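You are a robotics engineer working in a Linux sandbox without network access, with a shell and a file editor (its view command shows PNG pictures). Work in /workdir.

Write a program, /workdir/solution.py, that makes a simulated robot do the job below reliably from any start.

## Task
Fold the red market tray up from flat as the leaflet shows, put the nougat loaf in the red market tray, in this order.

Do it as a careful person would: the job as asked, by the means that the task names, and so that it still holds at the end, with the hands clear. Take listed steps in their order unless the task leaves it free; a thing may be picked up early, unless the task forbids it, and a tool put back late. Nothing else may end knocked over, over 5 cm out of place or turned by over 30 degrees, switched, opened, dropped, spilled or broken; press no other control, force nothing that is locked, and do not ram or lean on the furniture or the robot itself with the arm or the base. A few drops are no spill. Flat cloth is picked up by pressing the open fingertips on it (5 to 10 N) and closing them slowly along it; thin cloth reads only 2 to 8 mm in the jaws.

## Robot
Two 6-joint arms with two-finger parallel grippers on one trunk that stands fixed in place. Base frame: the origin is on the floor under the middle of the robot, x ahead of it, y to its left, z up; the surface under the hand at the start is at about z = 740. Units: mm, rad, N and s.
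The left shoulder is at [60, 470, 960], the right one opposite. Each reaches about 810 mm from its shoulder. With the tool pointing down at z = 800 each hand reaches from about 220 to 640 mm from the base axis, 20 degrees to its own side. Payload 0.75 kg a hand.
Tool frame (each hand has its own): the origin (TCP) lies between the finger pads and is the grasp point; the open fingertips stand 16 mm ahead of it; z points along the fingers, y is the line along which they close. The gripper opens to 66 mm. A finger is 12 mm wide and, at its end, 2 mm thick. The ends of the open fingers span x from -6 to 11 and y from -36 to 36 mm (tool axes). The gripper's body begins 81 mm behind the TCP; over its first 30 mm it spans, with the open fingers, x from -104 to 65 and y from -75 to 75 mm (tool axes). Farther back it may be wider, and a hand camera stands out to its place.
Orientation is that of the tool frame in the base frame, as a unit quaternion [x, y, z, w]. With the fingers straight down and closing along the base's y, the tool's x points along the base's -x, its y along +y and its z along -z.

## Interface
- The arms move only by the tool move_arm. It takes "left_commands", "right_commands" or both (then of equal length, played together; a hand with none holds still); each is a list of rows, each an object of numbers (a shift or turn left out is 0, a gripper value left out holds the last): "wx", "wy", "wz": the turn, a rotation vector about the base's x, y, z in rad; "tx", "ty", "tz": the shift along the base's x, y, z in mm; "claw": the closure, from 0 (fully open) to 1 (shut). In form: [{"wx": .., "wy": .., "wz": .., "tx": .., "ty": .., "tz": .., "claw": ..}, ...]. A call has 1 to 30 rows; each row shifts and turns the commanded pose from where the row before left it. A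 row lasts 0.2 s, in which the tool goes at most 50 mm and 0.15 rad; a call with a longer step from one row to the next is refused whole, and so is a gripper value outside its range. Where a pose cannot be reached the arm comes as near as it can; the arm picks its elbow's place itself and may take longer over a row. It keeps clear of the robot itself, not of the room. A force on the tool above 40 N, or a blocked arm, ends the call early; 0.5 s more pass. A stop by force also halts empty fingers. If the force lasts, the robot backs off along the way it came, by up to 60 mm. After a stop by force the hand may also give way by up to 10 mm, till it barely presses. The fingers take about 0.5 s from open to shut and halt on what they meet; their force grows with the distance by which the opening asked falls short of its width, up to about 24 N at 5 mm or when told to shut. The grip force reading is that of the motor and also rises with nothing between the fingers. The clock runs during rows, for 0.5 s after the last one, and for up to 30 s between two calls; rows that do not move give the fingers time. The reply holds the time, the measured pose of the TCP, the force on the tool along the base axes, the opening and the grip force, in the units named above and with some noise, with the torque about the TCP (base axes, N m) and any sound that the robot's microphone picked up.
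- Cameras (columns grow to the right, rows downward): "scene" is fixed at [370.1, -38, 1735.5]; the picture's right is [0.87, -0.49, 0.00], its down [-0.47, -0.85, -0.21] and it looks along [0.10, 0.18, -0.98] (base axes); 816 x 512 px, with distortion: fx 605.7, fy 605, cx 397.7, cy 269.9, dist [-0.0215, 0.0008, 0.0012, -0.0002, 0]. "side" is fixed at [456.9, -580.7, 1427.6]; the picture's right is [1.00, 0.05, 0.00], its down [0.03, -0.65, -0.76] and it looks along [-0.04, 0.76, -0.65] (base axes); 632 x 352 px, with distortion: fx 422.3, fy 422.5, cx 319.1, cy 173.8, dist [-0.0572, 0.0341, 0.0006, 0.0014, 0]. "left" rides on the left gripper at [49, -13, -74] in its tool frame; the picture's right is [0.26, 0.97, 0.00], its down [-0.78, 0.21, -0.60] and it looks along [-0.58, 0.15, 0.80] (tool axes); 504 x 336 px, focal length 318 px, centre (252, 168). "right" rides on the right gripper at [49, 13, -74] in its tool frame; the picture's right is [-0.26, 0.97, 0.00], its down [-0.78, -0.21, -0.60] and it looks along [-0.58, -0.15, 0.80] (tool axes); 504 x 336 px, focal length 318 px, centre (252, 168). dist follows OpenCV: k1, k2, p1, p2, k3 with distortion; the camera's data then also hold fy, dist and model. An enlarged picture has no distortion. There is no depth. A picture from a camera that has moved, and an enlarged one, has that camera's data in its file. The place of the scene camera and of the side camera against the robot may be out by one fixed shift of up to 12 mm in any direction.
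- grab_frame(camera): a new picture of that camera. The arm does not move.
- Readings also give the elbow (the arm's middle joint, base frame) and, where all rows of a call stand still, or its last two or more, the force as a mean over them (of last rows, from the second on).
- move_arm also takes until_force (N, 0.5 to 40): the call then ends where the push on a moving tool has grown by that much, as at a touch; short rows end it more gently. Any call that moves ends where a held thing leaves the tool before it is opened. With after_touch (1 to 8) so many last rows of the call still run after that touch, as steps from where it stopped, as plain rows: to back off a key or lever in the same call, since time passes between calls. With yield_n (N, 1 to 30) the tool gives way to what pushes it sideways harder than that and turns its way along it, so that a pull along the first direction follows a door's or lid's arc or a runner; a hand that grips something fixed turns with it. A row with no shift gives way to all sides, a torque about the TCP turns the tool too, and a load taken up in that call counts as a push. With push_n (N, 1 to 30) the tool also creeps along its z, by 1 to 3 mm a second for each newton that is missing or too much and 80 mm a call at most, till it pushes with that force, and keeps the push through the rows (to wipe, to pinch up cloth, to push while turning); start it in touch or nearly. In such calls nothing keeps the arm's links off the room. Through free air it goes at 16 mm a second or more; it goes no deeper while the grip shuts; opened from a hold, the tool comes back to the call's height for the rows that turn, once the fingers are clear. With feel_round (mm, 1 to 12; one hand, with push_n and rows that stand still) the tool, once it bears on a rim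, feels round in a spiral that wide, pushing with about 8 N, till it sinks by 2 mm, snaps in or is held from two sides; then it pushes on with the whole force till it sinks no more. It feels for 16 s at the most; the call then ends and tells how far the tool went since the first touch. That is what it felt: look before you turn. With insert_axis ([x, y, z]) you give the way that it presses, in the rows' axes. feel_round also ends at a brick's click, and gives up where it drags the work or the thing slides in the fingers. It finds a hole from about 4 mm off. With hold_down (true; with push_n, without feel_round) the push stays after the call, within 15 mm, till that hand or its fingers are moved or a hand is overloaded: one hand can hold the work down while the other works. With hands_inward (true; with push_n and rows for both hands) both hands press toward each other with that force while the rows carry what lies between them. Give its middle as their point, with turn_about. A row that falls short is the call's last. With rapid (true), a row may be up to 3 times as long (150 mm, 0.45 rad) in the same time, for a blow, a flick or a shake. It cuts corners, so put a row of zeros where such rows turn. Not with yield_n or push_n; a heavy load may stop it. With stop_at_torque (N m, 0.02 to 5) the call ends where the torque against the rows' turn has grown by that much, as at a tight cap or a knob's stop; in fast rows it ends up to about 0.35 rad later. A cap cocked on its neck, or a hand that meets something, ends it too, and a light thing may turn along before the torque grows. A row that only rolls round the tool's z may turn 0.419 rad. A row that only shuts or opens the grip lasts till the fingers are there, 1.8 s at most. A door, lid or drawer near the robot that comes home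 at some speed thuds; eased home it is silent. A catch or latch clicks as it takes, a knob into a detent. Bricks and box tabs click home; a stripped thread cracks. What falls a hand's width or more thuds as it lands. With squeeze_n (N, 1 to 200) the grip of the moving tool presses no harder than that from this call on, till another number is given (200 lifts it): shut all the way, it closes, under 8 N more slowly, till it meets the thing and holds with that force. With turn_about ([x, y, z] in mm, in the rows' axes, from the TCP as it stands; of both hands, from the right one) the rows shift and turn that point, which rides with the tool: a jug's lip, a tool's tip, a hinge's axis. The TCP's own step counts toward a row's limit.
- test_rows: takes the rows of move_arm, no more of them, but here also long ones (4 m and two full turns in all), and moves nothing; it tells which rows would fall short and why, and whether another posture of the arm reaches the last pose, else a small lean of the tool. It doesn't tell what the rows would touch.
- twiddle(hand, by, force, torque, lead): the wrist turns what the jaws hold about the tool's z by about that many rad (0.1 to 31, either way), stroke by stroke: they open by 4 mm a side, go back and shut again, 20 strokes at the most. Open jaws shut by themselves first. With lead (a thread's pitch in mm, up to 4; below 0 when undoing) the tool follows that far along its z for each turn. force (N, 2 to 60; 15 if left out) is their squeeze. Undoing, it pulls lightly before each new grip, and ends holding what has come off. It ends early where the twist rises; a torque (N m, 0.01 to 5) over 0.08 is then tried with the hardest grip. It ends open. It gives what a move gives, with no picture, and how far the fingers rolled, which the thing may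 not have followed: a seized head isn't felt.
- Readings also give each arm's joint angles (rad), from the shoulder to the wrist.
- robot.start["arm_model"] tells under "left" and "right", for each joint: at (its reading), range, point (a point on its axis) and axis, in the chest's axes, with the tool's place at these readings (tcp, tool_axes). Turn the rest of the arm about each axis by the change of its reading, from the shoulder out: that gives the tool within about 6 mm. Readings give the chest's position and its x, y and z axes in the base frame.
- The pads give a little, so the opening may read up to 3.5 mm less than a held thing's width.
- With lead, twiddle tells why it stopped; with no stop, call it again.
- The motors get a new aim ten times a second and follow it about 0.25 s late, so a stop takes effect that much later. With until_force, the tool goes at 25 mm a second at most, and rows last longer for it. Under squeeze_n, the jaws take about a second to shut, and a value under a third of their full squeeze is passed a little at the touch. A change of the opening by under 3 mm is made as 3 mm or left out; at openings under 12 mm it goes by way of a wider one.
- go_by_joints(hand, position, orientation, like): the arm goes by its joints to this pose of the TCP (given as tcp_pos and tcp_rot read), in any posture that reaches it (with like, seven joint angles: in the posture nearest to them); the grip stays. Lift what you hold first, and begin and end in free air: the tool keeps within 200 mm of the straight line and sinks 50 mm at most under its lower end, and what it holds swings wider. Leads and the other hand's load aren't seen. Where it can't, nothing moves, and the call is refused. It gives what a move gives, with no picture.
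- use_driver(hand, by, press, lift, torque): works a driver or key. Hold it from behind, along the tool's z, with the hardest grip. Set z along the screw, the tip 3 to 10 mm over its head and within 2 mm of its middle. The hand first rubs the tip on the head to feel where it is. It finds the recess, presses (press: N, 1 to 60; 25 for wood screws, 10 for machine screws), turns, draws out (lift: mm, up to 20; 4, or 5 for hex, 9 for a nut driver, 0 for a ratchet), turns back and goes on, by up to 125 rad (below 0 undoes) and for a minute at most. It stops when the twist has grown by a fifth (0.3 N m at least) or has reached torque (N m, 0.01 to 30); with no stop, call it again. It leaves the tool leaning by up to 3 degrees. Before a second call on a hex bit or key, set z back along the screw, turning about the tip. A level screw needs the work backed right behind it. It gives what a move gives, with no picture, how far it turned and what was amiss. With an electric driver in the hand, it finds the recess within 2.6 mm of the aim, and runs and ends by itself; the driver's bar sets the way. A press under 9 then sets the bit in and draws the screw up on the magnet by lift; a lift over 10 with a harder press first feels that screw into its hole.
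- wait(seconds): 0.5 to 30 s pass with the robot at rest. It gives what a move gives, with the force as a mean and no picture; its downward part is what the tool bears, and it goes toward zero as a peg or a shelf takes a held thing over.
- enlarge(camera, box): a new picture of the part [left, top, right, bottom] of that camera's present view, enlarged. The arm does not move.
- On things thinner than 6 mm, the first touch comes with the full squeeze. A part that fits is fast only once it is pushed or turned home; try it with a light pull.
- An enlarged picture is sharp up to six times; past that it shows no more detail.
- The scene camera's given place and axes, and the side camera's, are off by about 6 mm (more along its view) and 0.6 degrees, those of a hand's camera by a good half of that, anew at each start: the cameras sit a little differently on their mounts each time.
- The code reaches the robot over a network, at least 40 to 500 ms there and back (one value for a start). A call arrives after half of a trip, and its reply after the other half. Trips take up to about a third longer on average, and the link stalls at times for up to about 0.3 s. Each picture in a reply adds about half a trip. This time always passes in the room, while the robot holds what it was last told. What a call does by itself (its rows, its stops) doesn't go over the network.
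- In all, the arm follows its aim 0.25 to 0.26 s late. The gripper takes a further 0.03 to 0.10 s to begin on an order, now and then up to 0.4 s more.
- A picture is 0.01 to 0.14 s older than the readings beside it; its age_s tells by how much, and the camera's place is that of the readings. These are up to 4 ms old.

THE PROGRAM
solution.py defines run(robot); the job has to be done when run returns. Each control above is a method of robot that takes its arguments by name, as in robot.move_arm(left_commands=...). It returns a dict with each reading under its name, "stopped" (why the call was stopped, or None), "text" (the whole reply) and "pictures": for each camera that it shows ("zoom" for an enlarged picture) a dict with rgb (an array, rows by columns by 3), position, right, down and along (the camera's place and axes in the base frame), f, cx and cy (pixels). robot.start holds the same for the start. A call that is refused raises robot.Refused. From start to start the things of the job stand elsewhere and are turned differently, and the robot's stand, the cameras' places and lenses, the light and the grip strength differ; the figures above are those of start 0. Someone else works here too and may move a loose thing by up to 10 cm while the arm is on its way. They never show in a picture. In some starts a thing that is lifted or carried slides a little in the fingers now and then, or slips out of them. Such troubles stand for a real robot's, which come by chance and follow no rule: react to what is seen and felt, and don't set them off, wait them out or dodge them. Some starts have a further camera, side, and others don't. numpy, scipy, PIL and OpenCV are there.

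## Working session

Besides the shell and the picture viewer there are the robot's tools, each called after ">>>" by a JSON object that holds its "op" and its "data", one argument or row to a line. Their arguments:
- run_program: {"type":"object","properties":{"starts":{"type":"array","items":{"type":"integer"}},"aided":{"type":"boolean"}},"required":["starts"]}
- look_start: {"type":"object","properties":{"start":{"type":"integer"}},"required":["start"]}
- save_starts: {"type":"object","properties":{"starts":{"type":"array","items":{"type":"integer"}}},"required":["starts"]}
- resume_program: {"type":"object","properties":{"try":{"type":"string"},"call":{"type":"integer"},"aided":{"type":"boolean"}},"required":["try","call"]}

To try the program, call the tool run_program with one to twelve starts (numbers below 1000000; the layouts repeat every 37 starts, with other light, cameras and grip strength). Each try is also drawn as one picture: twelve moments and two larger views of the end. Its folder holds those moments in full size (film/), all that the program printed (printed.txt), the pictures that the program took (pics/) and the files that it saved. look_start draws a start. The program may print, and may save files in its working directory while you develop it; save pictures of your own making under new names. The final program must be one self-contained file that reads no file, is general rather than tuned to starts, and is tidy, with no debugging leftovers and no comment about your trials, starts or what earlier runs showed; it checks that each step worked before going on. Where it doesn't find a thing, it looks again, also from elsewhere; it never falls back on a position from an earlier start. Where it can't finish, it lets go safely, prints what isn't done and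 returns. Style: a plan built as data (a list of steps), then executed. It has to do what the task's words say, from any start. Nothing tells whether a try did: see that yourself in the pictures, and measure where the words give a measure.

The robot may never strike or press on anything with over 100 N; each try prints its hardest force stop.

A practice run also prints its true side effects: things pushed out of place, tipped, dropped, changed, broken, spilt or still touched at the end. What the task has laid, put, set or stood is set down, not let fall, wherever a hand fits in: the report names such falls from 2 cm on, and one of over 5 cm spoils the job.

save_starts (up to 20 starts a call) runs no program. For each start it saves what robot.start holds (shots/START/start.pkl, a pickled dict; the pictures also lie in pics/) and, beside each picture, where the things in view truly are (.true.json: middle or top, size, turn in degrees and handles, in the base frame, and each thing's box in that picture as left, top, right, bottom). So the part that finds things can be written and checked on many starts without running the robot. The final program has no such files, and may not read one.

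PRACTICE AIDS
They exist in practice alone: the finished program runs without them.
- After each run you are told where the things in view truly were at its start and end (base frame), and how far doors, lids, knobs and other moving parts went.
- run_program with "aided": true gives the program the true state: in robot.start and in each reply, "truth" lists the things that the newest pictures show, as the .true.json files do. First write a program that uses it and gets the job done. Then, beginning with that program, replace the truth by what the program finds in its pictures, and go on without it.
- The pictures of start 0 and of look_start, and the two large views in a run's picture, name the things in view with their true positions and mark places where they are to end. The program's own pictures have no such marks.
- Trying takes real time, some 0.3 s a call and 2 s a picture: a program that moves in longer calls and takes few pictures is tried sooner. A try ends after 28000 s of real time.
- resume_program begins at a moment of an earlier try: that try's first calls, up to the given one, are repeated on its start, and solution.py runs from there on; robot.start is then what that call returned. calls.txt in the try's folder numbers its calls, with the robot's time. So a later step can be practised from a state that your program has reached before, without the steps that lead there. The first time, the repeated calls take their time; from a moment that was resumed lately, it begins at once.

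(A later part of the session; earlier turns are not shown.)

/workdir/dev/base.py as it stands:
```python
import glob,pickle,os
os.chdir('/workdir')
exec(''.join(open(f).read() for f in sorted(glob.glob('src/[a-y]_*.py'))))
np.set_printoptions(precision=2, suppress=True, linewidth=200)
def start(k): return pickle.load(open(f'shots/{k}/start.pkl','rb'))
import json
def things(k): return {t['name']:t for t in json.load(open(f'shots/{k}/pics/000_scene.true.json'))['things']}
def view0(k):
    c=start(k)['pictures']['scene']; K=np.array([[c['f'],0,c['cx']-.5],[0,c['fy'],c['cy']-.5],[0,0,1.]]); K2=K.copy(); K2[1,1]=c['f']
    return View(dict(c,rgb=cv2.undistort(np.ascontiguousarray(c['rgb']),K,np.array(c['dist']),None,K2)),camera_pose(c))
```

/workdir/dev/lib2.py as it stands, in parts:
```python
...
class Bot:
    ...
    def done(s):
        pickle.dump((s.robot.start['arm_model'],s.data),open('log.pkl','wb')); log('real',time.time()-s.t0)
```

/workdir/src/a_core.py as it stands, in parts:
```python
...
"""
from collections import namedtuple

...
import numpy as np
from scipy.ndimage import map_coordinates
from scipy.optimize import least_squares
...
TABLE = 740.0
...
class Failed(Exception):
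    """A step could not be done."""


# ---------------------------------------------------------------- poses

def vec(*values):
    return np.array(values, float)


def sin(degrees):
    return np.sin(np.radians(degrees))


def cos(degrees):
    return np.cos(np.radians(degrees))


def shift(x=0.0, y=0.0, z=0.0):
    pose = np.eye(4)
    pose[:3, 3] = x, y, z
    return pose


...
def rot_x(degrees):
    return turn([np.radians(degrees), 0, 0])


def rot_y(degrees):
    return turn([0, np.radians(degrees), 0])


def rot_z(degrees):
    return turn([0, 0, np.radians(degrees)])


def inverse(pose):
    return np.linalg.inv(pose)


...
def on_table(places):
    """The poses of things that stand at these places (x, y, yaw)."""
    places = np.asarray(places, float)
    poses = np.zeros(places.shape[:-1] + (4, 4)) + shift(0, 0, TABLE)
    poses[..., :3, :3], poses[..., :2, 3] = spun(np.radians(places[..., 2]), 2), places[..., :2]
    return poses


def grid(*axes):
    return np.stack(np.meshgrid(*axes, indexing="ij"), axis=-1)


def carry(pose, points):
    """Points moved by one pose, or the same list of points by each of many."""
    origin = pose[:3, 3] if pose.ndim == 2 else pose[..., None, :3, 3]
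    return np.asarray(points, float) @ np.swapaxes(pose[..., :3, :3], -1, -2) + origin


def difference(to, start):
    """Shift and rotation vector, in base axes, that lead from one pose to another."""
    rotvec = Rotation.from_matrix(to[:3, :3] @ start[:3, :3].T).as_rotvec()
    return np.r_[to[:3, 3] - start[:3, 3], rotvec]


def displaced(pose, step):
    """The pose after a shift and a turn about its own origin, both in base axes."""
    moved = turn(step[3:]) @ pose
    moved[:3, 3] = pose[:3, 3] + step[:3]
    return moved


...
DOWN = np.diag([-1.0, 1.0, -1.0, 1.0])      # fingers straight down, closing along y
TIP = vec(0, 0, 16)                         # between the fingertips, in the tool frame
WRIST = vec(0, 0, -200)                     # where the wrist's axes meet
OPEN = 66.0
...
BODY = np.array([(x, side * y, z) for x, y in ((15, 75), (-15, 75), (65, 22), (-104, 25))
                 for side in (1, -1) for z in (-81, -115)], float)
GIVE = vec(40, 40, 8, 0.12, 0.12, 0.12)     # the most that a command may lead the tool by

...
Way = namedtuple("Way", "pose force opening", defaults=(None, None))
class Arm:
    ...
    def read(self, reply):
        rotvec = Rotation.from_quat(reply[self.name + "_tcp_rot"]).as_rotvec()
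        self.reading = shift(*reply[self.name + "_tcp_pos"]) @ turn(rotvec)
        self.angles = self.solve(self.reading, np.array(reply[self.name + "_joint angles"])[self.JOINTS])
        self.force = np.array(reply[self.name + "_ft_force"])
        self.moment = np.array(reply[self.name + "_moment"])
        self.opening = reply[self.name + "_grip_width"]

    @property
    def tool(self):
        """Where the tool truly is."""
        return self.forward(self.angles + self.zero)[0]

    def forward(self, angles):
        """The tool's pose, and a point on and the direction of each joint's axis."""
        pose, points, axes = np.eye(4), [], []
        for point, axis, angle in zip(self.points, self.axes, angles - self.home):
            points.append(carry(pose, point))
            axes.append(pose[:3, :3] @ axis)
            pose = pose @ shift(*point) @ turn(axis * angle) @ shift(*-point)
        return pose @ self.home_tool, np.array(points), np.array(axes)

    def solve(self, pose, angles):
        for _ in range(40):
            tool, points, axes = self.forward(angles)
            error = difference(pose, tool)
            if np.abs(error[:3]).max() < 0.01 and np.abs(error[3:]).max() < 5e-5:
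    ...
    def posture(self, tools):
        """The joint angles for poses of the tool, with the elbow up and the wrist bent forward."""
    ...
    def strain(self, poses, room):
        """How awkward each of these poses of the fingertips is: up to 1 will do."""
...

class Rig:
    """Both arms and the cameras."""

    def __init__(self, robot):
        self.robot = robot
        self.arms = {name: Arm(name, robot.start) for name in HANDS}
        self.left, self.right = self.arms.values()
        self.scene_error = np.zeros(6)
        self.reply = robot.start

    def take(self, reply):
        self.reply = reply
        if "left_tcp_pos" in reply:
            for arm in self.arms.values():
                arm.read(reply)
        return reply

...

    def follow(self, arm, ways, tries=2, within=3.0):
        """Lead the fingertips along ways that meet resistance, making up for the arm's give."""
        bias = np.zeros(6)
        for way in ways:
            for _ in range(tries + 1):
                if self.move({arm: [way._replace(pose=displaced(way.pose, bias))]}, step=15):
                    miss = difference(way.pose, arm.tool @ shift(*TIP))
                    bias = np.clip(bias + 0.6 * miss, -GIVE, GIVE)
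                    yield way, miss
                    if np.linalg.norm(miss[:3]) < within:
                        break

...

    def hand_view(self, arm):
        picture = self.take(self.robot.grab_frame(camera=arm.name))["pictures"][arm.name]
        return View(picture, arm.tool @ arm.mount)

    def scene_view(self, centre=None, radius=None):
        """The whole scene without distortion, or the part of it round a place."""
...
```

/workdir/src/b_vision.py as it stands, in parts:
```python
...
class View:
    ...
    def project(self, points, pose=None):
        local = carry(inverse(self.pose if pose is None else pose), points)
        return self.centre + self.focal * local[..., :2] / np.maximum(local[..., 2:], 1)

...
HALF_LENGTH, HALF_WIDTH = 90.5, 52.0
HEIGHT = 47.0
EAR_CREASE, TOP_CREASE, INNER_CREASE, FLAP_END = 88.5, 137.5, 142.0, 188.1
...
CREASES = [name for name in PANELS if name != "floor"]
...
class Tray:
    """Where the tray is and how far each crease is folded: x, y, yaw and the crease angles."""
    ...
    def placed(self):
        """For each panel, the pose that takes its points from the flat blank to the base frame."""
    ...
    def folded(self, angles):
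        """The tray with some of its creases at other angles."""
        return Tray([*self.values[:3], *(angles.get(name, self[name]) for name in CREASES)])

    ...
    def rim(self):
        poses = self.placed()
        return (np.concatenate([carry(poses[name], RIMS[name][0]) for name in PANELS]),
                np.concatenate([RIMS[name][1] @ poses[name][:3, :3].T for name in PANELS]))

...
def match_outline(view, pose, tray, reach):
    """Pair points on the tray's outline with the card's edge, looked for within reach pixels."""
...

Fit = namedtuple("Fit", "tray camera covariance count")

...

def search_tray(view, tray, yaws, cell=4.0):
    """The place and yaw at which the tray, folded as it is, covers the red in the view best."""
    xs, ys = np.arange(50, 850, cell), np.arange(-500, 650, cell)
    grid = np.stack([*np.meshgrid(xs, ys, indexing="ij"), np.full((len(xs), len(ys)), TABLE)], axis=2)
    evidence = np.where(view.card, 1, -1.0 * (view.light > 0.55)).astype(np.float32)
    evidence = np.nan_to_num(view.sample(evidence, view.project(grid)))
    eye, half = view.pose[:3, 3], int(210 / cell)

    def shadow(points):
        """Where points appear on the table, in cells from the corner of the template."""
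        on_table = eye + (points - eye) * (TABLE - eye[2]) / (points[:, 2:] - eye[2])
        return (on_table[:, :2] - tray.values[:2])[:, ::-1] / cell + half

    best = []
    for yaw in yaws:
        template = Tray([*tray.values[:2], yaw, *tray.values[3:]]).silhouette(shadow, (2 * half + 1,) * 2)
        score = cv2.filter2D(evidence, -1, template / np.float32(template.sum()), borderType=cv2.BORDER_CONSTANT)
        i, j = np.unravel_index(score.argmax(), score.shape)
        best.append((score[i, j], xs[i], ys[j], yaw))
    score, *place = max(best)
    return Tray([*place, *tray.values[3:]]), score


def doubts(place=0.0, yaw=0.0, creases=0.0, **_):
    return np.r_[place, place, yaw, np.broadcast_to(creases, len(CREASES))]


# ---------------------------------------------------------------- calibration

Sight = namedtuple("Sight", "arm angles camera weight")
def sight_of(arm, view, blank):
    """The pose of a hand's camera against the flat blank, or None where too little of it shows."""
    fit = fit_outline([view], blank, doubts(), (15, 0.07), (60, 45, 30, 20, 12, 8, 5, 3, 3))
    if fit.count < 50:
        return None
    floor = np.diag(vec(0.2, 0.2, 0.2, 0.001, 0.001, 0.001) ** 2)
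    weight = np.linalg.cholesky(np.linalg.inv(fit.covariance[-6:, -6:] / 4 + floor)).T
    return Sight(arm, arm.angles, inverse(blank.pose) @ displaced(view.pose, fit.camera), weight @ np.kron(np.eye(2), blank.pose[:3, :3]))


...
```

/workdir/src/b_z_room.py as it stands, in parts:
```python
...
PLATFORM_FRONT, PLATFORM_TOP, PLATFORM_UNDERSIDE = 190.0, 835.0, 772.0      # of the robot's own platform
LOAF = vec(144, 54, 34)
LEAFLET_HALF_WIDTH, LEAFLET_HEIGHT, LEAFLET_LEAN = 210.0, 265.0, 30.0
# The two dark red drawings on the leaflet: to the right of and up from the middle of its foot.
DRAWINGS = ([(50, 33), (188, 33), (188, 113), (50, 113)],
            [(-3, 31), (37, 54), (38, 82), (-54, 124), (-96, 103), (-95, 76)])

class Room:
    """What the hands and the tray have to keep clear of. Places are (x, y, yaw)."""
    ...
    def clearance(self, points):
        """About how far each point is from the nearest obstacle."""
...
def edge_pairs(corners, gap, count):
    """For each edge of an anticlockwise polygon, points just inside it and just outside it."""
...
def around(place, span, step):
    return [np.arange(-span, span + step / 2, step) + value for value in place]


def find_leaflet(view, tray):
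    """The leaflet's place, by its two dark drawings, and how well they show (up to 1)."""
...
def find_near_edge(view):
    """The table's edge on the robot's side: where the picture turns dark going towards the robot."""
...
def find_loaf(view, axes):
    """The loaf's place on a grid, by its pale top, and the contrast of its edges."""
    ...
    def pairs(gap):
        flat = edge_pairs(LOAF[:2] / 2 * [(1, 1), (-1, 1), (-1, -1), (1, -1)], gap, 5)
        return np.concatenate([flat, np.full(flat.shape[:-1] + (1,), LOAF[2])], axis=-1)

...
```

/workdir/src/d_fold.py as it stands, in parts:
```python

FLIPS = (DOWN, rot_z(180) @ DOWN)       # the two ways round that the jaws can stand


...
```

```bash
cd /workdir && git init -q 2>/dev/null; mv src/b_z_room.py src/c_room.py; mv src/c_skills.py dev/src_old/c_skills_4.py; mv src/d_fold.py dev/src_old/d_fold_4.py
python3 - <<'E'
s=open('/workdir/src/a_core.py').read()
a=s.index('class Rig:'); head=s[:a]; rig=s[a:]
rig=rig.replace('''        self.scene_error = np.zeros(6)
        self.reply = robot.start
''','''        self.room = Room()
        self.scene_error = np.zeros(6)
        self.reply = robot.start
''')
old=rig[rig.index('    def follow('):rig.index('    def hand_view(')]
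new='''    def wait(self, seconds):
        self.take(self.robot.wait(seconds=seconds))

    def follow(self, arm, ways, within=3.0):
        """Lead the fingertips along ways that meet resistance, making up for the arm's give."""
        bias = np.zeros(6)
        for way in ways:
            for _ in range(3):
                if self.move({arm: [way._replace(pose=displaced(way.pose, bias))]}, step=15):
                    miss = difference(way.pose, arm.tips)
                    bias = np.clip(bias + 0.6 * miss, -GIVE, GIVE)
                    if np.linalg.norm(miss[:3]) < within:
                        break

    def travel(self, goals, opening=None, **options):
        """Take the fingertips to these poses joint by joint, high over everything on the table."""
        paths = {}
        for arm, goal in goals.items():
            start, end = arm.angles + arm.zero, arm.posture(goal @ shift(*-TIP))
            count = int(np.abs(end - start) @ vec(7, 7, 6, 5, 5, 5)) + 2
            between = [arm.forward(angles)[0] @ shift(*TIP) for angles in np.linspace(start, end, count)[1:-1]]
            poses = [self.aloft(pose) for pose in (arm.tips, *between, goal)] + [goal]
            paths[arm] = [Way(poses[0])] + [Way(pose, opening=opening) for pose in poses[1:]]
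        return self.move(paths, step=40, free=True, **options)

    def aloft(self, pose):
        """The pose of the fingertips, raised till the hand is clear of everything."""
        for rise in np.arange(0, 200, 10) + max(0, TABLE + ALOFT - pose[2, 3]):
            raised = shift(0, 0, rise) @ pose
            body = carry(raised, BODY - TIP)
            if self.room.clearance(body).min() > 25 and body[:, 2].min() > TABLE + ALOFT:
                break
        return raised

'''
rig=rig.replace(old,new)
head=head.replace('''    def forward(self, angles):''','''    @property
    def tips(self):
        return self.tool @ shift(*TIP)

    def forward(self, angles):''').replace('''GIVE = vec''','''ALOFT = 95.0                                # the height over the table at which the hands travel
GIVE = vec''').replace('''TIP = vec(0, 0, 16) ''','''FLIPS = (DOWN, rot_z(180) @ DOWN)           # the two ways round that the jaws can stand
TIP = vec(0, 0, 16) ''').replace('from scipy.ndimage import map_coordinates','from scipy.ndimage import map_coordinates, maximum_filter')
open('/workdir/src/a_core.py','w').write(head+rig)

s=open('/workdir/src/b_vision.py').read()
old=s[s.index('Fit = namedtuple'):s.index('def search_tray')]
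new='''Fit = namedtuple("Fit", "tray cameras covariance count")


def fit_outline(views, tray, doubt, camera_doubt, reaches):
    """Fit the tray's values, and a step of each camera, to the card's edges in the views.

    The doubts are the standard deviations of the first guess; 0 keeps a value as it is."""
    size = len(tray.values)
    doubt = np.r_[np.broadcast_to(doubt, size), np.tile(np.repeat(camera_doubt, 3), len(views))]
    free = np.flatnonzero(doubt)

    def unpack(x):
        change = np.zeros(len(doubt))
        change[free] = x * doubt[free]
        return Tray(tray.values + change[:size]), change[size:].reshape(-1, 6)

    def misses(x):
        model, steps = unpack(x)
        points = model.rim()[0]
        return np.concatenate([
            np.sum((view.project(points[index, face], displaced(view.pose, step)) - edges) * normals, axis=1)
            for view, step, (index, face, normals, edges) in zip(views, steps, pairs)])

    x = np.zeros(len(free))
    for reach in reaches:
        model, steps = unpack(x)
        pairs = [match_outline(view, displaced(view.pose, step), model, reach) for view, step in zip(views, steps)]
        scale, miss = max(0.5, reach / 6), misses(x)
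        jacobian = np.transpose([(misses(x + 1e-3 * unit) - miss) / 1e-3 for unit in np.eye(len(x))])
        for _ in range(4):
            weight = 0.25 / (scale ** 2 + miss ** 2)
            information = jacobian.T @ (jacobian * weight[:, None]) + np.eye(len(x))
            change = -np.linalg.solve(information, jacobian.T @ (weight * miss) + x)
            x, miss = x + change, miss + jacobian @ change
    covariance = np.zeros((len(doubt), len(doubt)))
    covariance[np.ix_(free, free)] = np.linalg.inv(information) * np.outer(doubt[free], doubt[free])
    return Fit(*unpack(x), covariance, int(np.sum(np.abs(miss) < 1)))


'''
s=s.replace(old,new)
s=s.replace('''def doubts(place=0.0, yaw=0.0, creases=0.0, **_):
    return np.r_[place, place, yaw, np.broadcast_to(creases, len(CREASES))]


''','')
s=s.replace("fit_outline([view], blank, doubts(), (15, 0.07)","fit_outline([view], blank, 0, (15, 0.07)")
s=s.replace('''    return Sight(arm, arm.angles, inverse(blank.pose) @ displaced(view.pose, fit.camera), weight @ np.kron(np.eye(2), blank.pose[:3, :3]))''','''    return Sight(arm, arm.angles, inverse(blank.pose) @ displaced(view.pose, fit.cameras[0]),
                 weight @ np.kron(np.eye(2), blank.pose[:3, :3]))''')
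s=s.replace('''    @property
    def pose(self):
        return on_table(self.values[:3])
''','''    @property
    def place(self):
        return self.values[:3]

    @property
    def pose(self):
        return on_table(self.place)

    def moved(self, place):
        return Tray([*place, *self.values[3:]])
''').replace("Tray([*tray.values[:2], yaw, *tray.values[3:]]).silhouette","tray.moved([*tray.place[:2], yaw]).silhouette").replace("    return Tray([*place, *tray.values[3:]]), score","    return tray.moved(place), score")
open('/workdir/src/b_vision.py','w').write(s)
E
cat > src/d_plans.py <<'E'


# ---------------------------------------------------------------- ways to move the hands

# One way to do a thing: what the skill needs to know, and the telling poses of the fingertips
# and states of the tray by which it is rated.
Option = namedtuple("Option", "choice poses trays", defaults=((),))
Bite = namedtuple("Bite", "opening entry touch shut out")

RUN_UP = 40.0           # the fingers go straight in from this far back
WALL_LIMIT = 131.0      # as far as the creases round the floor go
EAR_TUCK = 148.0        # from where an ear springs back to square


def springs_back_to(angle):
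    """Where a crease comes to rest after it has been folded to an angle."""
    return 0.66 * (angle - 14)


def run_up(pose):
    return pose @ shift(0, 0, -RUN_UP)


def on_panel(crease, angle, out, pitch, flip):
    """Fingertips so far out from a crease, with the jaws parallel to its panel folded to the angle."""
    return crease @ rot_x(90 - angle) @ shift(0, 0, out) @ rot_y(pitch) @ flip


def bite_of(crease, rest, angle, pitch, flip, least=8):
    """How to grip a flap that rests at one angle with jaws that stand at a steeper one.

    The lower finger goes in clear of the flap's edge, moves up to it and stays there while the
    jaws shut; the fingertips then hold the flap so far out from its crease."""
    gap, slope = HEIGHT * sin(angle - rest), np.tan(np.radians(angle - rest))
    lowest = 1 + 8 * sin(abs(pitch))

    def out_for(lower_finger):
        return max((lowest - lower_finger * cos(angle)) / sin(angle), least + lowest)

    def tips(lower_finger, opening):
        return (crease @ rot_x(90 - angle) @ shift(0, lower_finger + opening / 2, out_for(lower_finger))
                @ rot_y(pitch) @ flip)

    depth = HEIGHT * cos(angle - rest) - out_for(-gap)
    opening = depth * slope + 22
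    return Bite(opening, tips(-gap - 10, opening), tips(-gap - 1, opening), tips(-gap - 1, depth * slope + 4),
                HEIGHT - depth / cos(angle - rest) + 1)


def edged(tray, across):
    """The tray, moved sideways along its own y."""
    return tray.moved([*carry(tray.pose, vec(0, across, 0))[:2], tray.place[2]])


def pinch_options(tray, ear):
    """One fingertip on the card beside the ear's crease, the other at the ear's edge."""
    level = tray.crease(ear, 68 * ear[2]) @ shift(0, OPEN / 2 - 53, -1)
    for flip in FLIPS:
        yield Option((level, flip), [level @ flip, level @ rot_x(-45) @ flip], [tray])


def lift_options(tray, ear):
    """Grip an ear that stands up a little and raise its wall by it."""
    _, end, side = ear
    angle, shares = np.clip(tray[ear] + 26, 50, 75), np.r_[np.linspace(0, 1, 13), 0.8, 0.58]
    for away in (0, 45):
        trays = [edged(tray, away * side * (share if i < 13 else 0)).folded({("wall", side): 64 * share})
                 for i, share in enumerate(shares)]
        creases = [state.crease(ear, 70 * side) for state in trays]
        for flip, pitch in product(FLIPS, side * end * vec(5, 15, 25, 35)):
            bite = bite_of(creases[0], tray[ear], angle, pitch, flip)
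            path = [on_panel(crease, angle - 5 * share, bite.out, pitch, flip) for crease, share in zip(creases, shares)]
            yield Option((bite, path), [run_up(bite.entry), bite.entry, path[6], path[12]], [tray, trays[12]])


def bend_options(tray, wall):
    """Grip a long wall that stands up a little and fold it as far as it goes."""
    rest = tray[wall]
    angle = max(rest, np.clip(rest + 27, 55, 75))
    angles = np.r_[np.linspace(angle, WALL_LIMIT, 12), springs_back_to(WALL_LIMIT) + 5]
    for away, along in product((0, 45), (0, 55, -55)):
        trays = [edged(tray, away * wall[1] * min(1, i / 9)).folded({wall: a}) for i, a in enumerate(angles)]
        creases = [state.crease(wall, along) for state in trays]
        for flip, pitch in product(FLIPS, (0, 25, -25)):
            bite = bite_of(creases[0], rest, angle, pitch, flip, 22 if rest > 45 else 14)
            path = [on_panel(crease, a, bite.out, pitch, flip) for crease, a in zip(creases, angles)]
            yield Option((bite, path, trays[-1].place), [run_up(bite.entry), bite.entry, path[5], path[8], path[11]],
                         [tray, trays[-1]])


def hold_options(tray, end):
    """Grip the near wall, leaning away from the end that is worked on."""
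    wall = "wall", 1
    crease = tray.crease(wall, -45 * end)
    for pitch in (25, 35):
        grips = [on_panel(crease, angle, 22, pitch * end, FLIPS[end < 0]) for angle in (tray[wall], 91)]
        yield Option(grips, [run_up(grips[0]), *grips], [tray])


def tuck_options(tray, ear):
    """Grip an ear of a standing wall from above and turn it in."""
    _, end, side = ear
    wall = "wall", side
    states = [(tray[wall], tray[ear]), *((86, a) for a in np.linspace(tray[ear], EAR_TUCK, 18)),
              (82, springs_back_to(EAR_TUCK) + 4)]
    creases = [tray.folded({wall: angle}).crease(ear, 70 * side) for angle, _ in states]
    for flip in FLIPS:
        path = [on_panel(crease, angle, 33, 90 * side * end, flip) for crease, (_, angle) in zip(creases, states)]
        yield Option(path, [run_up(path[0]), *path[::3]], [tray])


def crease_options(tray, end):
    """Grip a flat inner wall, crease the narrow top behind it and start the outer wall."""
    names = [(name, end) for name in ("outer", "top", "inner")]
    flat = tray.folded(dict.fromkeys(names, 0))
    for flip in FLIPS:
        bite = bite_of(flat.crease(names[2]), 20, 50, 0, flip)

        def holding(*angles, flip=flip, out=bite.out):
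            return on_panel(flat.folded(dict(zip(names, angles))).crease(names[2]), angles[2], out, 0, flip)

        yield Option((bite, holding), [run_up(bite.entry), bite.entry, holding(0, 150, -38), holding(58, 90, -21)], [tray])


def roll_options(tray, end):
    """Push the outer wall up with one finger, then roll the inner wall over and down with the other."""
    frame = tray.pose @ rot_z(90 - 90 * end)

    def pushing(angle, off=1):
        touch = vec(HALF_LENGTH + 38 * cos(angle) + off * sin(angle), 0, 1 + 38 * sin(angle) - off * cos(angle))
        return frame @ shift(*touch) @ rot_y(45) @ shift(-OPEN / 2, 0, 0) @ rot_z(90), OPEN

    def rolling(angle, lean):
        upright = tray.folded({("outer", end): 90, ("top", end): 90, ("inner", end): angle - 90})
        touch = carry(inverse(frame) @ upright.placed()["inner", end], vec(end * (INNER_CREASE + 26), 0, 0))
        opening = (HALF_LENGTH + 1.5 - touch[0]) / cos(lean)
        return frame @ shift(*touch) @ rot_y(lean) @ shift(opening / 2, 0, 0) @ rot_z(90), opening

    stations = [pushing(min(tray["outer", end], 35), 10), *map(pushing, (45, 60, 70, 80, 90)),
                *map(rolling, (69, 95, 115, 135, 155, 170, 180), (45, 35, 25, 14, 5, 0, 0))]
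    for flip in FLIPS:
        ways = [Way(pose @ flip, opening=opening) for pose, opening in stations]
        yield Option(ways, [run_up(ways[0].pose), *(way.pose for way in ways[::3])], [tray])


def route_to(start, goal):
    """Closely spaced places on the straight way from one place to another."""
    change = np.subtract(goal, start)
    return np.linspace(start, goal, int(max(np.linalg.norm(change[:2]) / 15, abs(change[2]) / 6)) + 2)


def along_route(grips, route):
    """Options for taking a thing along a route by one of these grips, which are given in its frame."""
    for grip in grips:
        path = on_table(route) @ grip
        yield Option(path, [run_up(path[0]), *path[::len(path) // 5 + 1], path[-1]])


def floor_grips():
    """Open fingertips on the middle of the tray's floor."""
    return [shift(0, 0, 1 + 7 * sin(lean)) @ rot_z(heading) @ rot_y(-lean) @ DOWN
            for lean in (0, 15, 28) for heading in range(0, 360, 30)]


def wall_grips(tray):
    """Jaws on a long wall that stands up."""
    return [inverse(tray.pose) @ on_panel(tray.crease(wall), tray[wall], 22, pitch, flip)
            for wall in WALLS if tray[wall] > 60 for pitch in (0, 22, -22) for flip in FLIPS]


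def loaf_grips():
    """Jaws on the long sides of the loaf, at its middle."""
    return [shift(0, 0, 9) @ rot_y(pitch) @ flip for pitch in (0, 15, -15, 28, -28, 38, -38) for flip in FLIPS]
E
sed -i 's/^from collections import namedtuple/from collections import namedtuple\nfrom itertools import product/' src/a_core.py
sed -i 's/^RIMS = /WALLS = [("wall", side) for side in (1, -1)]\nRIMS = /' src/b_vision.py
cat > src/e_job.py <<'E'


# ---------------------------------------------------------------- the job

def downward(newtons):
    return vec(0, 0, -newtons)


class Scene:
    """The robot, and what it has seen of the tray and the room."""

    def __init__(self, robot):
        self.rig = Rig(robot)
        self.room = self.rig.room
        self.left, self.right = self.rig.left, self.rig.right
        self.tray = Tray([400, 100, 90] + [0] * len(CREASES))

    def arm_at(self, end):
        """The tray lies across the table with its end 1 on the left and its side 1 near the robot."""
        return self.left if end == 1 else self.right

    def park(self, *arms):
        self.rig.travel({arm: shift(300, 430 * arm.side, 945) @ DOWN for arm in arms}, OPEN, squeeze_n=200)

    def survey(self):
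        """Find the flat blank, the leaflet, the table's edge and the loaf in the whole scene."""
        view = self.rig.scene_view()
        blank, cover = search_tray(view, self.tray, np.arange(0, 180, 4))
        if cover < 0.5:
            raise Failed("the blank is not to be seen")
        self.tray = fit_outline([view], blank, np.r_[10, 10, 4, np.zeros(len(CREASES))], (0, 0), (8, 5, 3, 3)).tray
        leaflet, quality = find_leaflet(view, self.tray)
        self.room.leaflet = leaflet if quality > 0.4 else None
        self.room.near_edge = find_near_edge(view)
        loaf, contrast = find_loaf(view, LOAF_GROUND)
        self.room.loaf = loaf if contrast > LOAF_CONTRAST else None

    def viewpoints(self, arm):
        """Varied poses of the fingertips from which the hand's camera sees the blank."""
        centre = self.tray.pose[:3, 3]
        x, y, _ = centre - arm.points[1]
        for yaw, roll, pitch in ((0, 0, 0), (65, -10, 15), (35, 25, -5), (0, 0, 28), (-35, -25, -5), (-70, 15, 15)):
            for share in (1, 0.8, 0.6, 0.4):
                tool = (rot_z(np.degrees(np.arctan2(y, x)) + arm.side * yaw * share) @ rot_x(arm.side * roll)
                        @ rot_y(pitch * share - 25 * (1 - share)) @ DOWN)
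                tool[:3, 3] = centre - carry(tool @ arm.mount, vec(0, -29, 290))
                tips = tool @ shift(*TIP)
                if arm.strain(tips, self.room) < 1 and tips[2, 3] > TABLE + 65:
                    yield tips
                    break

    def calibrate(self):
        """Learn from the flat blank what the joint readings and the cameras' places are off by."""
        sights = []
        for arm in (self.left, self.right):
            for tips in self.viewpoints(arm):
                self.rig.travel({arm: tips})
                sights.append(sight_of(arm, self.rig.hand_view(arm), self.tray))
            self.park(arm)
        mounts = {arm: arm.mount for arm in (self.left, self.right)}
        places, self.misfit = calibrate([self.left, self.right], mounts, [(self.tray, [s for s in sights if s])])
        self.tray = self.tray.moved(places[0])
        self.park(self.left, self.right)
        view = self.rig.scene_view(self.tray.pose[:3, 3], 230)
        self.rig.scene_error += fit_outline([view], self.tray, 0, (10, 0.01), (60, 40, 20, 12, 8, 5, 3)).cameras[0]

    def watch(self, arm, centre, distance=400, slope=50):
        """Take a picture of a place with a hand's camera, from the side of that hand."""
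        options = []
        for heading, lean in product((-90, -70, -50), (slope - 28, slope - 38)):
            tool = rot_z(heading * arm.side) @ rot_y(-lean) @ DOWN
            tool[:3, 3] = centre - carry(tool @ arm.mount, vec(0, -0.15, 1) * distance)
            options.append(Option(tool @ shift(*TIP), [tool @ shift(*TIP)]))
        self.rig.travel({arm: self.easiest(arm, options)}, OPEN, squeeze_n=200)
        return self.rig.hand_view(arm)

    def look(self, arm, *creases):
        """See where the tray is now and how it is folded; these creases have been worked on."""
        centre = self.tray.pose[:3, 3]
        views = [self.watch(arm, centre), self.rig.scene_view(centre, 250)]
        self.tray = read_tray(views, self.tray, creases)

    def rate(self, arm, options, motions):
        """For each option and each motion of the tray, how awkward that would be: up to 1 will do."""
        crowding = {id(tray): tray for option in options for tray in option.trays}
        crowding = {key: self.crowding(tray, motions) for key, tray in crowding.items()}
        return np.array([np.max([arm.strain(motions[:, None] @ option.poses, self.room).max(axis=1),
                                 *(crowding[id(tray)] for tray in option.trays)], axis=0) for option in options])

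    def crowding(self, tray, motions):
        return (50 - self.room.clearance(carry(motions, tray.rim()[0][::6, 1])).min(axis=1)) / 40

    def easiest(self, arm, options):
        """The choice of the first option that is easy enough, else that of the easiest."""
        options = list(options)
        return options[np.maximum(self.rate(arm, options, np.eye(4)[None])[:, 0], 0.75).argmin()].choice

    def best_station(self, needs):
        """Where the tray had best be for all needs (arm, options), and the strain there and here."""
        needs = [(arm, list(options)) for arm, options in needs]
        here = self.tray.place
        yaws = (80, 90, 100) if wall_grips(self.tray) else here[2:]
        places = grid(np.arange(self.room.near_edge + 90, 480, 12), np.arange(-20, 330, 25), yaws)
        candidates = np.r_[places.reshape(-1, 3), [here]]

        def motions(share):
            return on_table(here + share * (candidates - here)) @ inverse(self.tray.pose)

        strains = np.max([self.rate(arm, options, motions(1)).min(axis=0) for arm, options in needs]
                         + [self.crowding(self.tray, motions(0.5))], axis=0)
        there = strains[:-1].reshape(places.shape[:-1])
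        cost = (there + maximum_filter(there, (3, 3, 1)) / 3 + np.linalg.norm((places - here)[..., :2], axis=-1) / 2000
                + np.abs(places[..., 2] - 90) / 200)
        return candidates[cost.argmin()], strains[cost.argmin()], strains[-1]


class Hands(Scene):
    """Single moves of the hands."""

    def approach(self, arm, pose, opening, squeeze=200):
        """Travel to a place behind the pose, along the fingers, and go in."""
        self.rig.travel({arm: self.rig.aloft(run_up(pose))}, opening, squeeze_n=squeeze)
        self.rig.move({arm: [Way(run_up(pose))]}, free=True)
        self.rig.move({arm: [Way(pose)]}, step=12)

    def shut(self, arm, *poses):
        """Go through the poses and shut the jaws at the last; tells whether they hold card."""
        self.rig.move({arm: [*map(Way, poses), Way(poses[-1], opening=0)]}, rest=3)
        return arm.opening > 0.4

    def release(self, arm, pose, opening):
        """Go to the pose, open the jaws there and draw the fingers off."""
        self.rig.move({arm: [Way(pose), Way(pose), Way(pose, opening=opening), Way(pose),
                             Way(pose @ shift(0, 0, -RUN_UP - 10))]})

    def let_up(self, arm, opening=None):
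        """Take the load off the fingertips where they are, then lift them."""
        tips, arm.aim = arm.tips, arm.tool
        self.rig.move({arm: [Way(tips), Way(shift(0, 0, 3) @ tips, opening=opening), Way(shift(0, 0, 12) @ tips),
                             Way(shift(0, 0, 70) @ tips)]})

    def drag(self, arm, path):
        """Press the fingertips on the blank and pull it along."""
        self.approach(arm, path[0], 56)
        pull = path[-1, :3, 3] - path[0, :3, 3]
        force = downward(9) + 2.5 * pull / (np.linalg.norm(pull) + 2)
        self.rig.move({arm: [Way(path[0], downward(9))] + [Way(pose, force) for pose in path[1:]]}, rest=2)
        aim = path[-1]
        for _ in range(3):
            miss = difference(path[-1], arm.tips) * (1, 1, 0, 0, 0, 1)
            if np.linalg.norm(miss[:2]) > 4 or abs(miss[5]) > 0.04:
                aim = displaced(aim, miss)
                self.rig.move({arm: [Way(aim, force)]}, step=10, rest=1)
        self.let_up(arm)

    def slide(self, arm, path):
        """Take the tray by a long wall and slide it along."""
        self.approach(arm, path[0], 30)
        if self.shut(arm, path[0]):
            self.rig.move({arm: [Way(shift(0, 0, 1) @ pose) for pose in path]})
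            self.release(arm, path[-1], 30)
        else:
            self.release(arm, path[0], 30)

    def move_tray(self, goal):
        grips = wall_grips(self.tray)
        options = list(along_route(grips or floor_grips(), route_to(self.tray.place, goal)))
        arm = min((self.left, self.right), key=lambda arm: self.rate(arm, options, np.eye(4)[None]).min())
        (self.slide if grips else self.drag)(arm, self.easiest(arm, options))
        self.tray = self.tray.moved(goal)
        self.look(arm)

    def make_room(self, needs):
        """Move the tray till the needs, a function that gives them for its present place, can be met."""
        for _ in range(4):
            goal, there, here = self.best_station(needs())
            if here < max(0.97, there + 0.1):
                return
            self.move_tray(goal)


class Job(Hands):
    """The steps of the job."""

    def pinch_ear(self, arm, ear, press=13):
        """Start a flat ear: one fingertip holds the card down, the other lifts the ear's edge."""
        level, flip = self.easiest(arm, pinch_options(self.tray, ear))
        force = downward(press)
        self.approach(arm, shift(0, 0, 10) @ level @ rot_x(3) @ flip, OPEN)
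        self.rig.move({arm: [Way(level @ rot_x(3) @ flip), Way(level @ rot_x(3) @ flip, force)]}, step=4)
        for roll in np.arange(2.3, -1, -0.35):
            tips = level @ rot_x(roll)
            self.rig.move({arm: [Way(tips @ flip, force)]})
            if arm.moment @ level[:3, 0] > -0.01 * press:
                break
        self.rig.move({arm: [Way(tips @ flip, force, 44)]}, rest=5, squeeze_n=7)
        pivot = tips @ shift(0, arm.opening / 2, 0)
        self.rig.move({arm: [Way(pivot @ rot_x(-tilt) @ flip, force) for tilt in np.arange(0, 46, 2.5)]},
                      point=TIP + vec(0, flip[1, 1] * arm.opening / 2, 0))
        self.let_up(arm, OPEN)
        self.tray[ear] = 22

    def seize(self, arm, bite):
        self.approach(arm, bite.entry, bite.opening)
        return self.shut(arm, bite.touch, bite.touch, bite.shut)

    def lift_wall(self, arm, ear):
        bite, path = self.easiest(arm, lift_options(self.tray, ear))
        if not self.seize(arm, bite):
            return self.release(arm, bite.shut, 30)
        self.rig.move({arm: [Way(pose) for pose in path[:-2]]}, rest=12)
        self.rig.move({arm: [Way(path[-2])]}, step=15)
        self.release(arm, path[-1], 36)
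        self.tray["wall", ear[2]] = 30

    def bend_wall(self, arm, wall):
        bite, path, place = self.easiest(arm, bend_options(self.tray, wall))
        if not self.seize(arm, bite):
            return self.release(arm, bite.shut, 30)
        self.rig.move({arm: [Way(pose) for pose in path[:-1]]}, rest=1)
        self.rig.wait(5)
        self.release(arm, path[-1], 30)
        self.tray = self.tray.moved(place).folded({wall: 72})

    def wall_needs(self, ear):
        """What is left to do to raise the wall of this ear."""
        tray, wall, needs = self.tray, ("wall", ear[2]), []
        if tray[wall] < 18:
            if tray[ear] < 13:
                needs.append(pinch_options(tray, ear))
                tray = tray.folded({ear: 24})
            needs.append(lift_options(tray, ear))
            tray = tray.folded({wall: 30})
        return [(self.left, options) for options in (*needs, bend_options(tray, wall))]

    def walls_up(self):
        return sum(self.tray[wall] > 71 for wall in WALLS)

    def raise_wall(self):
        """Do the next thing towards a long wall: start an ear, lift the wall by it, or fold the wall."""
        ears = [("ear", end, wall[1]) for wall in WALLS if self.tray[wall] <= 71 for end in (1, -1)]

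        def rank(ear):
            needs = self.wall_needs(ear)
            return len(needs) + self.best_station(needs)[1] if len(needs) == fewest else np.inf

        fewest = min(len(self.wall_needs(ear)) for ear in ears)
        ear = min(ears, key=rank)
        wall = "wall", ear[2]
        self.make_room(lambda: self.wall_needs(ear))
        if fewest == 3:
            self.pinch_ear(self.left, ear)
        elif fewest == 2:
            self.lift_wall(self.left, ear)
        else:
            self.bend_wall(self.left, wall)
        self.look(self.left, wall, ("ear", 1, ear[2]), ("ear", -1, ear[2]))

    def end_needs(self, end):
        """All that is still to be done at an end."""
        worker, tray = self.arm_at(end), self.tray
        return [(self.arm_at(-end), hold_options(tray, end)),
                *((worker, tuck_options(tray, ear)) for ear in self.loose_ears(end)),
                (worker, crease_options(tray, end)), (worker, roll_options(tray.folded({("outer", end): 29}), end))]

    def hold(self, end):
        """Grip the near wall with the hand from the other end; gives that grip, and the one that sets it upright."""
        self.make_room(lambda: self.end_needs(end))
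        holder = self.arm_at(-end)
        grips = self.easiest(holder, hold_options(self.tray, end))
        self.approach(holder, grips[0], 30)
        if not self.shut(holder, grips[0]):
            self.release(holder, grips[0], 30)
            self.look(holder, *WALLS)
            raise Missed("the near wall")
        self.rig.move({holder: [Way(grips[0], downward(5))]})
        self.look(self.arm_at(end))
        return grips

    def let_go(self, holder, grip):
        self.release(holder, grip, 26)
        self.look(holder, *WALLS)

    def loose_ears(self, end):
        return [ear for ear in (("ear", end, 1), ("ear", end, -1)) if self.tray[ear] < 70]

    def tuck_ears(self, end):
        arm, (grip, _) = self.arm_at(end), self.hold(end)
        for ear in self.loose_ears(end):
            path = self.easiest(arm, tuck_options(self.tray, ear))
            self.approach(arm, path[0], 34)
            if self.shut(arm, path[0]):
                self.rig.move({arm: [Way(pose) for pose in path[1:-1]]})
                self.rig.wait(4)
                self.release(arm, path[-1], 20)
                self.tray[ear] = 85
            else:
                self.release(arm, path[0], 34)
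            self.look(arm, ear)
        self.let_go(self.arm_at(-end), grip)

    def crease_end(self, end, grip):
        """Crease the top of a flat end and start its outer wall. The holder lifts the tray for the grip."""
        arm, holder, move = self.arm_at(end), self.arm_at(-end), self.rig.move
        bite, holding = self.easiest(arm, crease_options(self.tray, end))
        inward = -end * self.tray.pose[:3, 0]
        move({holder: [Way(grip), Way(shift(0, 0, 30) @ grip)]}, step=10)
        self.approach(arm, bite.entry, bite.opening)
        move({holder: [Way(shift(0, 0, 15) @ grip), Way(grip), Way(grip, downward(5))],
              arm: [Way(bite.entry), *[Way(bite.touch)] * 3, Way(bite.shut), Way(bite.shut, opening=0)]}, rest=2)
        if arm.opening < 0.4:
            return self.release(arm, bite.shut, 30)
        for top, inner, push in ((48, 12, 3), (63, 12, 7), (78, 12, 10), (135, -35, 8), (150, -38, 7)):
            move({arm: [Way(holding(0, top, inner), push * inward + downward(3))],
                  holder: [Way(grip, -push * inward + downward(5))]}, step=6, rest=2)
        self.rig.wait(3)
        move({arm: [Way(holding(0, top, inner)) for top, inner in ((130, -32), (110, -26), (95, -21))]
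              + [Way(holding(outer, 90, -21)) for outer in range(8, 60, 10)], holder: [Way(grip, downward(5))]}, rest=8)
        self.release(arm, holding(28, 90, -21), 30)
        self.tray = self.tray.folded({("outer", end): 29, ("top", end): 88, ("inner", end): -21})

    def roll_end(self, end, upright):
        arm, holder = self.arm_at(end), self.arm_at(-end)
        ways = self.easiest(arm, roll_options(self.tray, end))
        self.approach(arm, ways[0].pose, OPEN)
        self.rig.follow(arm, ways[1:3])
        self.rig.move({holder: [Way(upright, downward(5))]}, rest=2)
        self.rig.follow(arm, ways[3:])
        pose = ways[-1].pose
        for _ in range(4):
            self.rig.move({arm: [Way(pose, downward(2), 0)]}, rest=8, squeeze_n=5)
            self.rig.move({arm: [Way(pose, downward(2), 14)]}, rest=4)
        self.release(arm, pose, 20)
        self.tray = self.tray.folded({("outer", end): 89, ("top", end): 86, ("inner", end): 94, ("wall", 1): 89,
                                      ("wall", -1): 84, ("ear", end, 1): 90, ("ear", end, -1): 90})

    def close_end(self, end):
        arm, (grip, upright) = self.arm_at(end), self.hold(end)
        flap = [(name, end) for name in ("outer", "top", "inner")]
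        if self.tray["outer", end] < 15:
            self.crease_end(end, grip)
            self.look(arm, *flap)
        if self.tray["outer", end] >= 15:
            self.roll_end(end, upright)
            self.look(arm, *flap, *WALLS)
            grip = upright
        self.let_go(self.arm_at(-end), grip)

    def end_closed(self, end):
        return self.tray["outer", end] > 80 and self.tray["top", end] + self.tray["inner", end] > 170

    def locate_loaf(self):
        """Find the loaf in the scene, else from the hand, and then see it from close by."""
        self.room.loaf, arm = None, self.right
        place, contrast = find_loaf(self.rig.scene_view(), LOAF_GROUND)
        for x, y in ((470, -250), (470, -80), (400, 100)):
            if contrast < LOAF_CONTRAST:
                place, contrast = find_loaf(self.watch(arm, vec(x, y, TABLE), 400, 35), LOAF_GROUND)
        if contrast < LOAF_CONTRAST:
            raise Failed("the loaf is not to be seen")
        self.room.loaf = place

    def grip_loaf(self, grip):
        """Come down on the loaf after a last look at it and shut the jaws gently; gives where it was."""
        arm, place = self.right, self.room.loaf
        self.room.loaf = None
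        self.rig.travel({arm: on_table(place) @ grip @ shift(0, 0, -130)}, OPEN)
        seen, contrast = find_loaf(self.rig.hand_view(arm), around(place, 24, 3))
        if contrast < LOAF_CONTRAST or np.abs(seen - place).max() > 15:
            raise Missed("the loaf")
        pose = on_table(seen) @ grip
        self.rig.move({arm: [Way(pose @ shift(0, 0, -55))]}, free=True)
        self.rig.move({arm: [Way(pose)]}, step=12)
        self.rig.move({arm: [Way(pose, opening=0)]}, rest=7, squeeze_n=5)
        if abs(arm.opening - LOAF[1]) > 6:
            self.release(arm, pose, OPEN)
            raise Missed("the loaf")
        return seen

    def loaf_aside(self):
        return carry(on_table(self.room.loaf), LOAF_CORNERS)[:, 1].max() < -170

    def clear_loaf(self):
        """Slide the loaf to the right, out of the way of the tray."""
        arm, place = self.right, self.room.loaf
        goal = vec(min(place[0], 520), place[1] - 182 - carry(on_table(place), LOAF_CORNERS)[:, 1].max(), place[2])
        self.room.loaf = None
        path = self.easiest(arm, along_route(loaf_grips(), route_to(place, goal)))
        self.room.loaf, grip = place, inverse(on_table(place)) @ path[0]
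        try:
            path = on_table(route_to(self.grip_loaf(grip), goal)) @ grip
            self.rig.move({arm: [Way(pose, downward(-2)) for pose in path]}, rest=2)
            arm.aim = arm.tool
            self.release(arm, arm.tips, OPEN)
        finally:
            self.park(arm)
            self.locate_loaf()
E
python3 - <<'E'
s=open('/workdir/src/c_room.py').read()
s=s.replace('''LOAF = vec(144, 54, 34)
''','''LOAF = vec(144, 54, 34)
LOAF_CORNERS = LOAF * [(0.5, 0.5, 1), (-0.5, 0.5, 1), (-0.5, -0.5, 1), (0.5, -0.5, 1)]
LOAF_GROUND = np.arange(250, 720, 6), np.arange(-480, 250, 6), np.arange(0, 180, 5)         # where it may lie
LOAF_CONTRAST = 0.13
''').replace("edge_pairs(LOAF[:2] / 2 * [(1, 1), (-1, 1), (-1, -1), (1, -1)], gap, 5)","edge_pairs(LOAF_CORNERS[:, :2], gap, 5)")
open('/workdir/src/c_room.py','w').write(s)
s=open('/workdir/src/a_core.py').read()
s=s.replace('''    """A step could not be done."""
''','''    """A step could not be done."""


class Missed(Exception):
    """A grip came to nothing; the step may be tried again."""
''')
open('/workdir/src/a_core.py','w').write(s)
s=open('/workdir/src/b_vision.py').read()
s=s.replace('''# ---------------------------------------------------------------- calibration
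''','''def read_tray(views, expected, creases):
    """The tray as the views show it. The last view is from above; these creases may be far from expected."""
    tray, _ = search_tray(views[-1], expected, expected.place[2] + np.arange(-40, 41, 4))
    doubt = np.r_[6, 6, 3, [15 if name in creases else 2 for name in CREASES]]
    return fit_outline(views, tray, doubt, (1, 0.002), (16, 12, 8, 5, 3, 3)).tray


# ---------------------------------------------------------------- calibration
''')
open('/workdir/src/b_vision.py','w').write(s)
E
cat > dev/q6.py <<'E'
exec(open('/workdir/dev/base.py').read())
import time,sys
R=json.load(open('dev/rooms.json'))
class Rb: pass
def job_for(k):
    r=Rb(); r.start=start(k); j=Job(r); j.room.leaflet=np.array(R[str(k)]['leaflet']); j.room.near_edge=min(R[str(k)]['edge'],312) if k not in(32,33) else 255
    t=things(k)['red market tray']; j.tray=Tray([*t['centre'][:2],t['yaw']%180]+[0]*12); j.room.loaf=vec(450,-235,45); return j
if __name__=='__main__':
  for k in eval(sys.argv[1]):
    j=job_for(k); t0=time.time(); out='%2d yaw %3d'%(k,j.tray.place[2])
    res={(e,s):j.best_station(j.wall_needs(('ear',e,s))) for e in(1,-1) for s in(1,-1)}
    (e,s),(g,th,h)=min(res.items(),key=lambda kv:kv[1][1]); out+=' | 1st e%+d s%+d (%d,%d) %.2f'%(e,s,g[0],g[1],th)
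    j.tray=j.tray.moved(g).folded({('wall',s):77})
    res={(e,-s):j.best_station(j.wall_needs(('ear',e,-s))) for e in(1,-1)}
    (e,s),(g,th,h)=min(res.items(),key=lambda kv:kv[1][1]); out+=' | 2nd e%+d s%+d (%d,%d,%d) %.2f'%(e,s,*g,th)
    j.tray=j.tray.moved(g).folded({('wall',s):77})
    for e in(-1,1):
        g,th,h=j.best_station(j.end_needs(e)); out+=' | end%+d (%d,%d,%d) %.2f [%.2f]'%(e,*g,th,h); j.tray=j.tray.moved(g)
    print(out,'%.0fs'%(time.time()-t0),flush=True)
E
python3 dev/q6.py '[31,20,10,8,4,28,29,25,6,1]'
```

```text
31 yaw  92 | 1st e+1 s-1 (280,305) 0.90 | 2nd e-1 s+1 (400,280,100) 1.07 | end-1 (376,-20,90) 1.16 [4.37] | end+1 (364,80,90) 1.00 [1.55] 13s
20 yaw  76 | 1st e-1 s-1 (292,305) 0.87 | 2nd e-1 s+1 (412,305,90) 1.14 | end-1 (376,-20,90) 1.16 [4.73] | end+1 (364,130,90) 0.92 [1.55] 11s
10 yaw  98 | 1st e+1 s-1 (316,205) 0.88 | 2nd e-1 s+1 (424,305,100) 0.83 | end-1 (376,-20,90) 1.16 [4.75] | end+1 (376,105,90) 0.89 [1.55] 14s
 8 yaw  56 | 1st e+1 s+1 (474,230) 0.76 | 2nd e+1 s-1 (402,255,100) 0.91 | end-1 (402,-20,90) 1.32 [4.11] | end+1 (414,105,90) 0.79 [1.71] 7s
 4 yaw  13 | 1st e-1 s-1 (446,305) 0.84 | 2nd e+1 s+1 (470,305,80) 0.76 | end-1 (374,-20,90) 1.17 [5.05] | end+1 (422,105,90) 0.78 [1.54] 10s
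28 yaw 170 | 1st e+1 s-1 (474,105) 1.30 | 2nd e+1 s+1 (474,305,80) 0.76 | end-1 (366,-20,90) 1.19 [5.07] | end+1 (414,105,90) 0.79 [1.49] 12s
29 yaw  42 | 1st e+1 s+1 (398,155) 0.76 | 2nd e+1 s-1 (302,255,90) 0.76 | end-1 (362,-20,90) 1.19 [3.72] | end+1 (422,105,90) 0.78 [1.47] 13s
25 yaw 132 | 1st e+1 s-1 (378,80) 1.17 | 2nd e+1 s+1 (474,305,80) 0.76 | end-1 (366,-20,90) 1.19 [5.07] | end+1 (414,105,90) 0.79 [1.49] 14s
 6 yaw 127 | 1st e+1 s-1 (328,5) 1.19 | 2nd e+1 s+1 (448,305,80) 0.87 | end-1 (376,-20,90) 1.16 [4.93] | end+1 (388,105,90) 0.85 [1.55] 18s
 1 yaw 100 | 1st e+1 s-1 (346,230) 0.78 | 2nd e+1 s+1 (478,305,80) 0.76 | end-1 (370,-20,90) 1.18 [5.09] | end+1 (418,105,90) 0.78 [1.51] 12s
```

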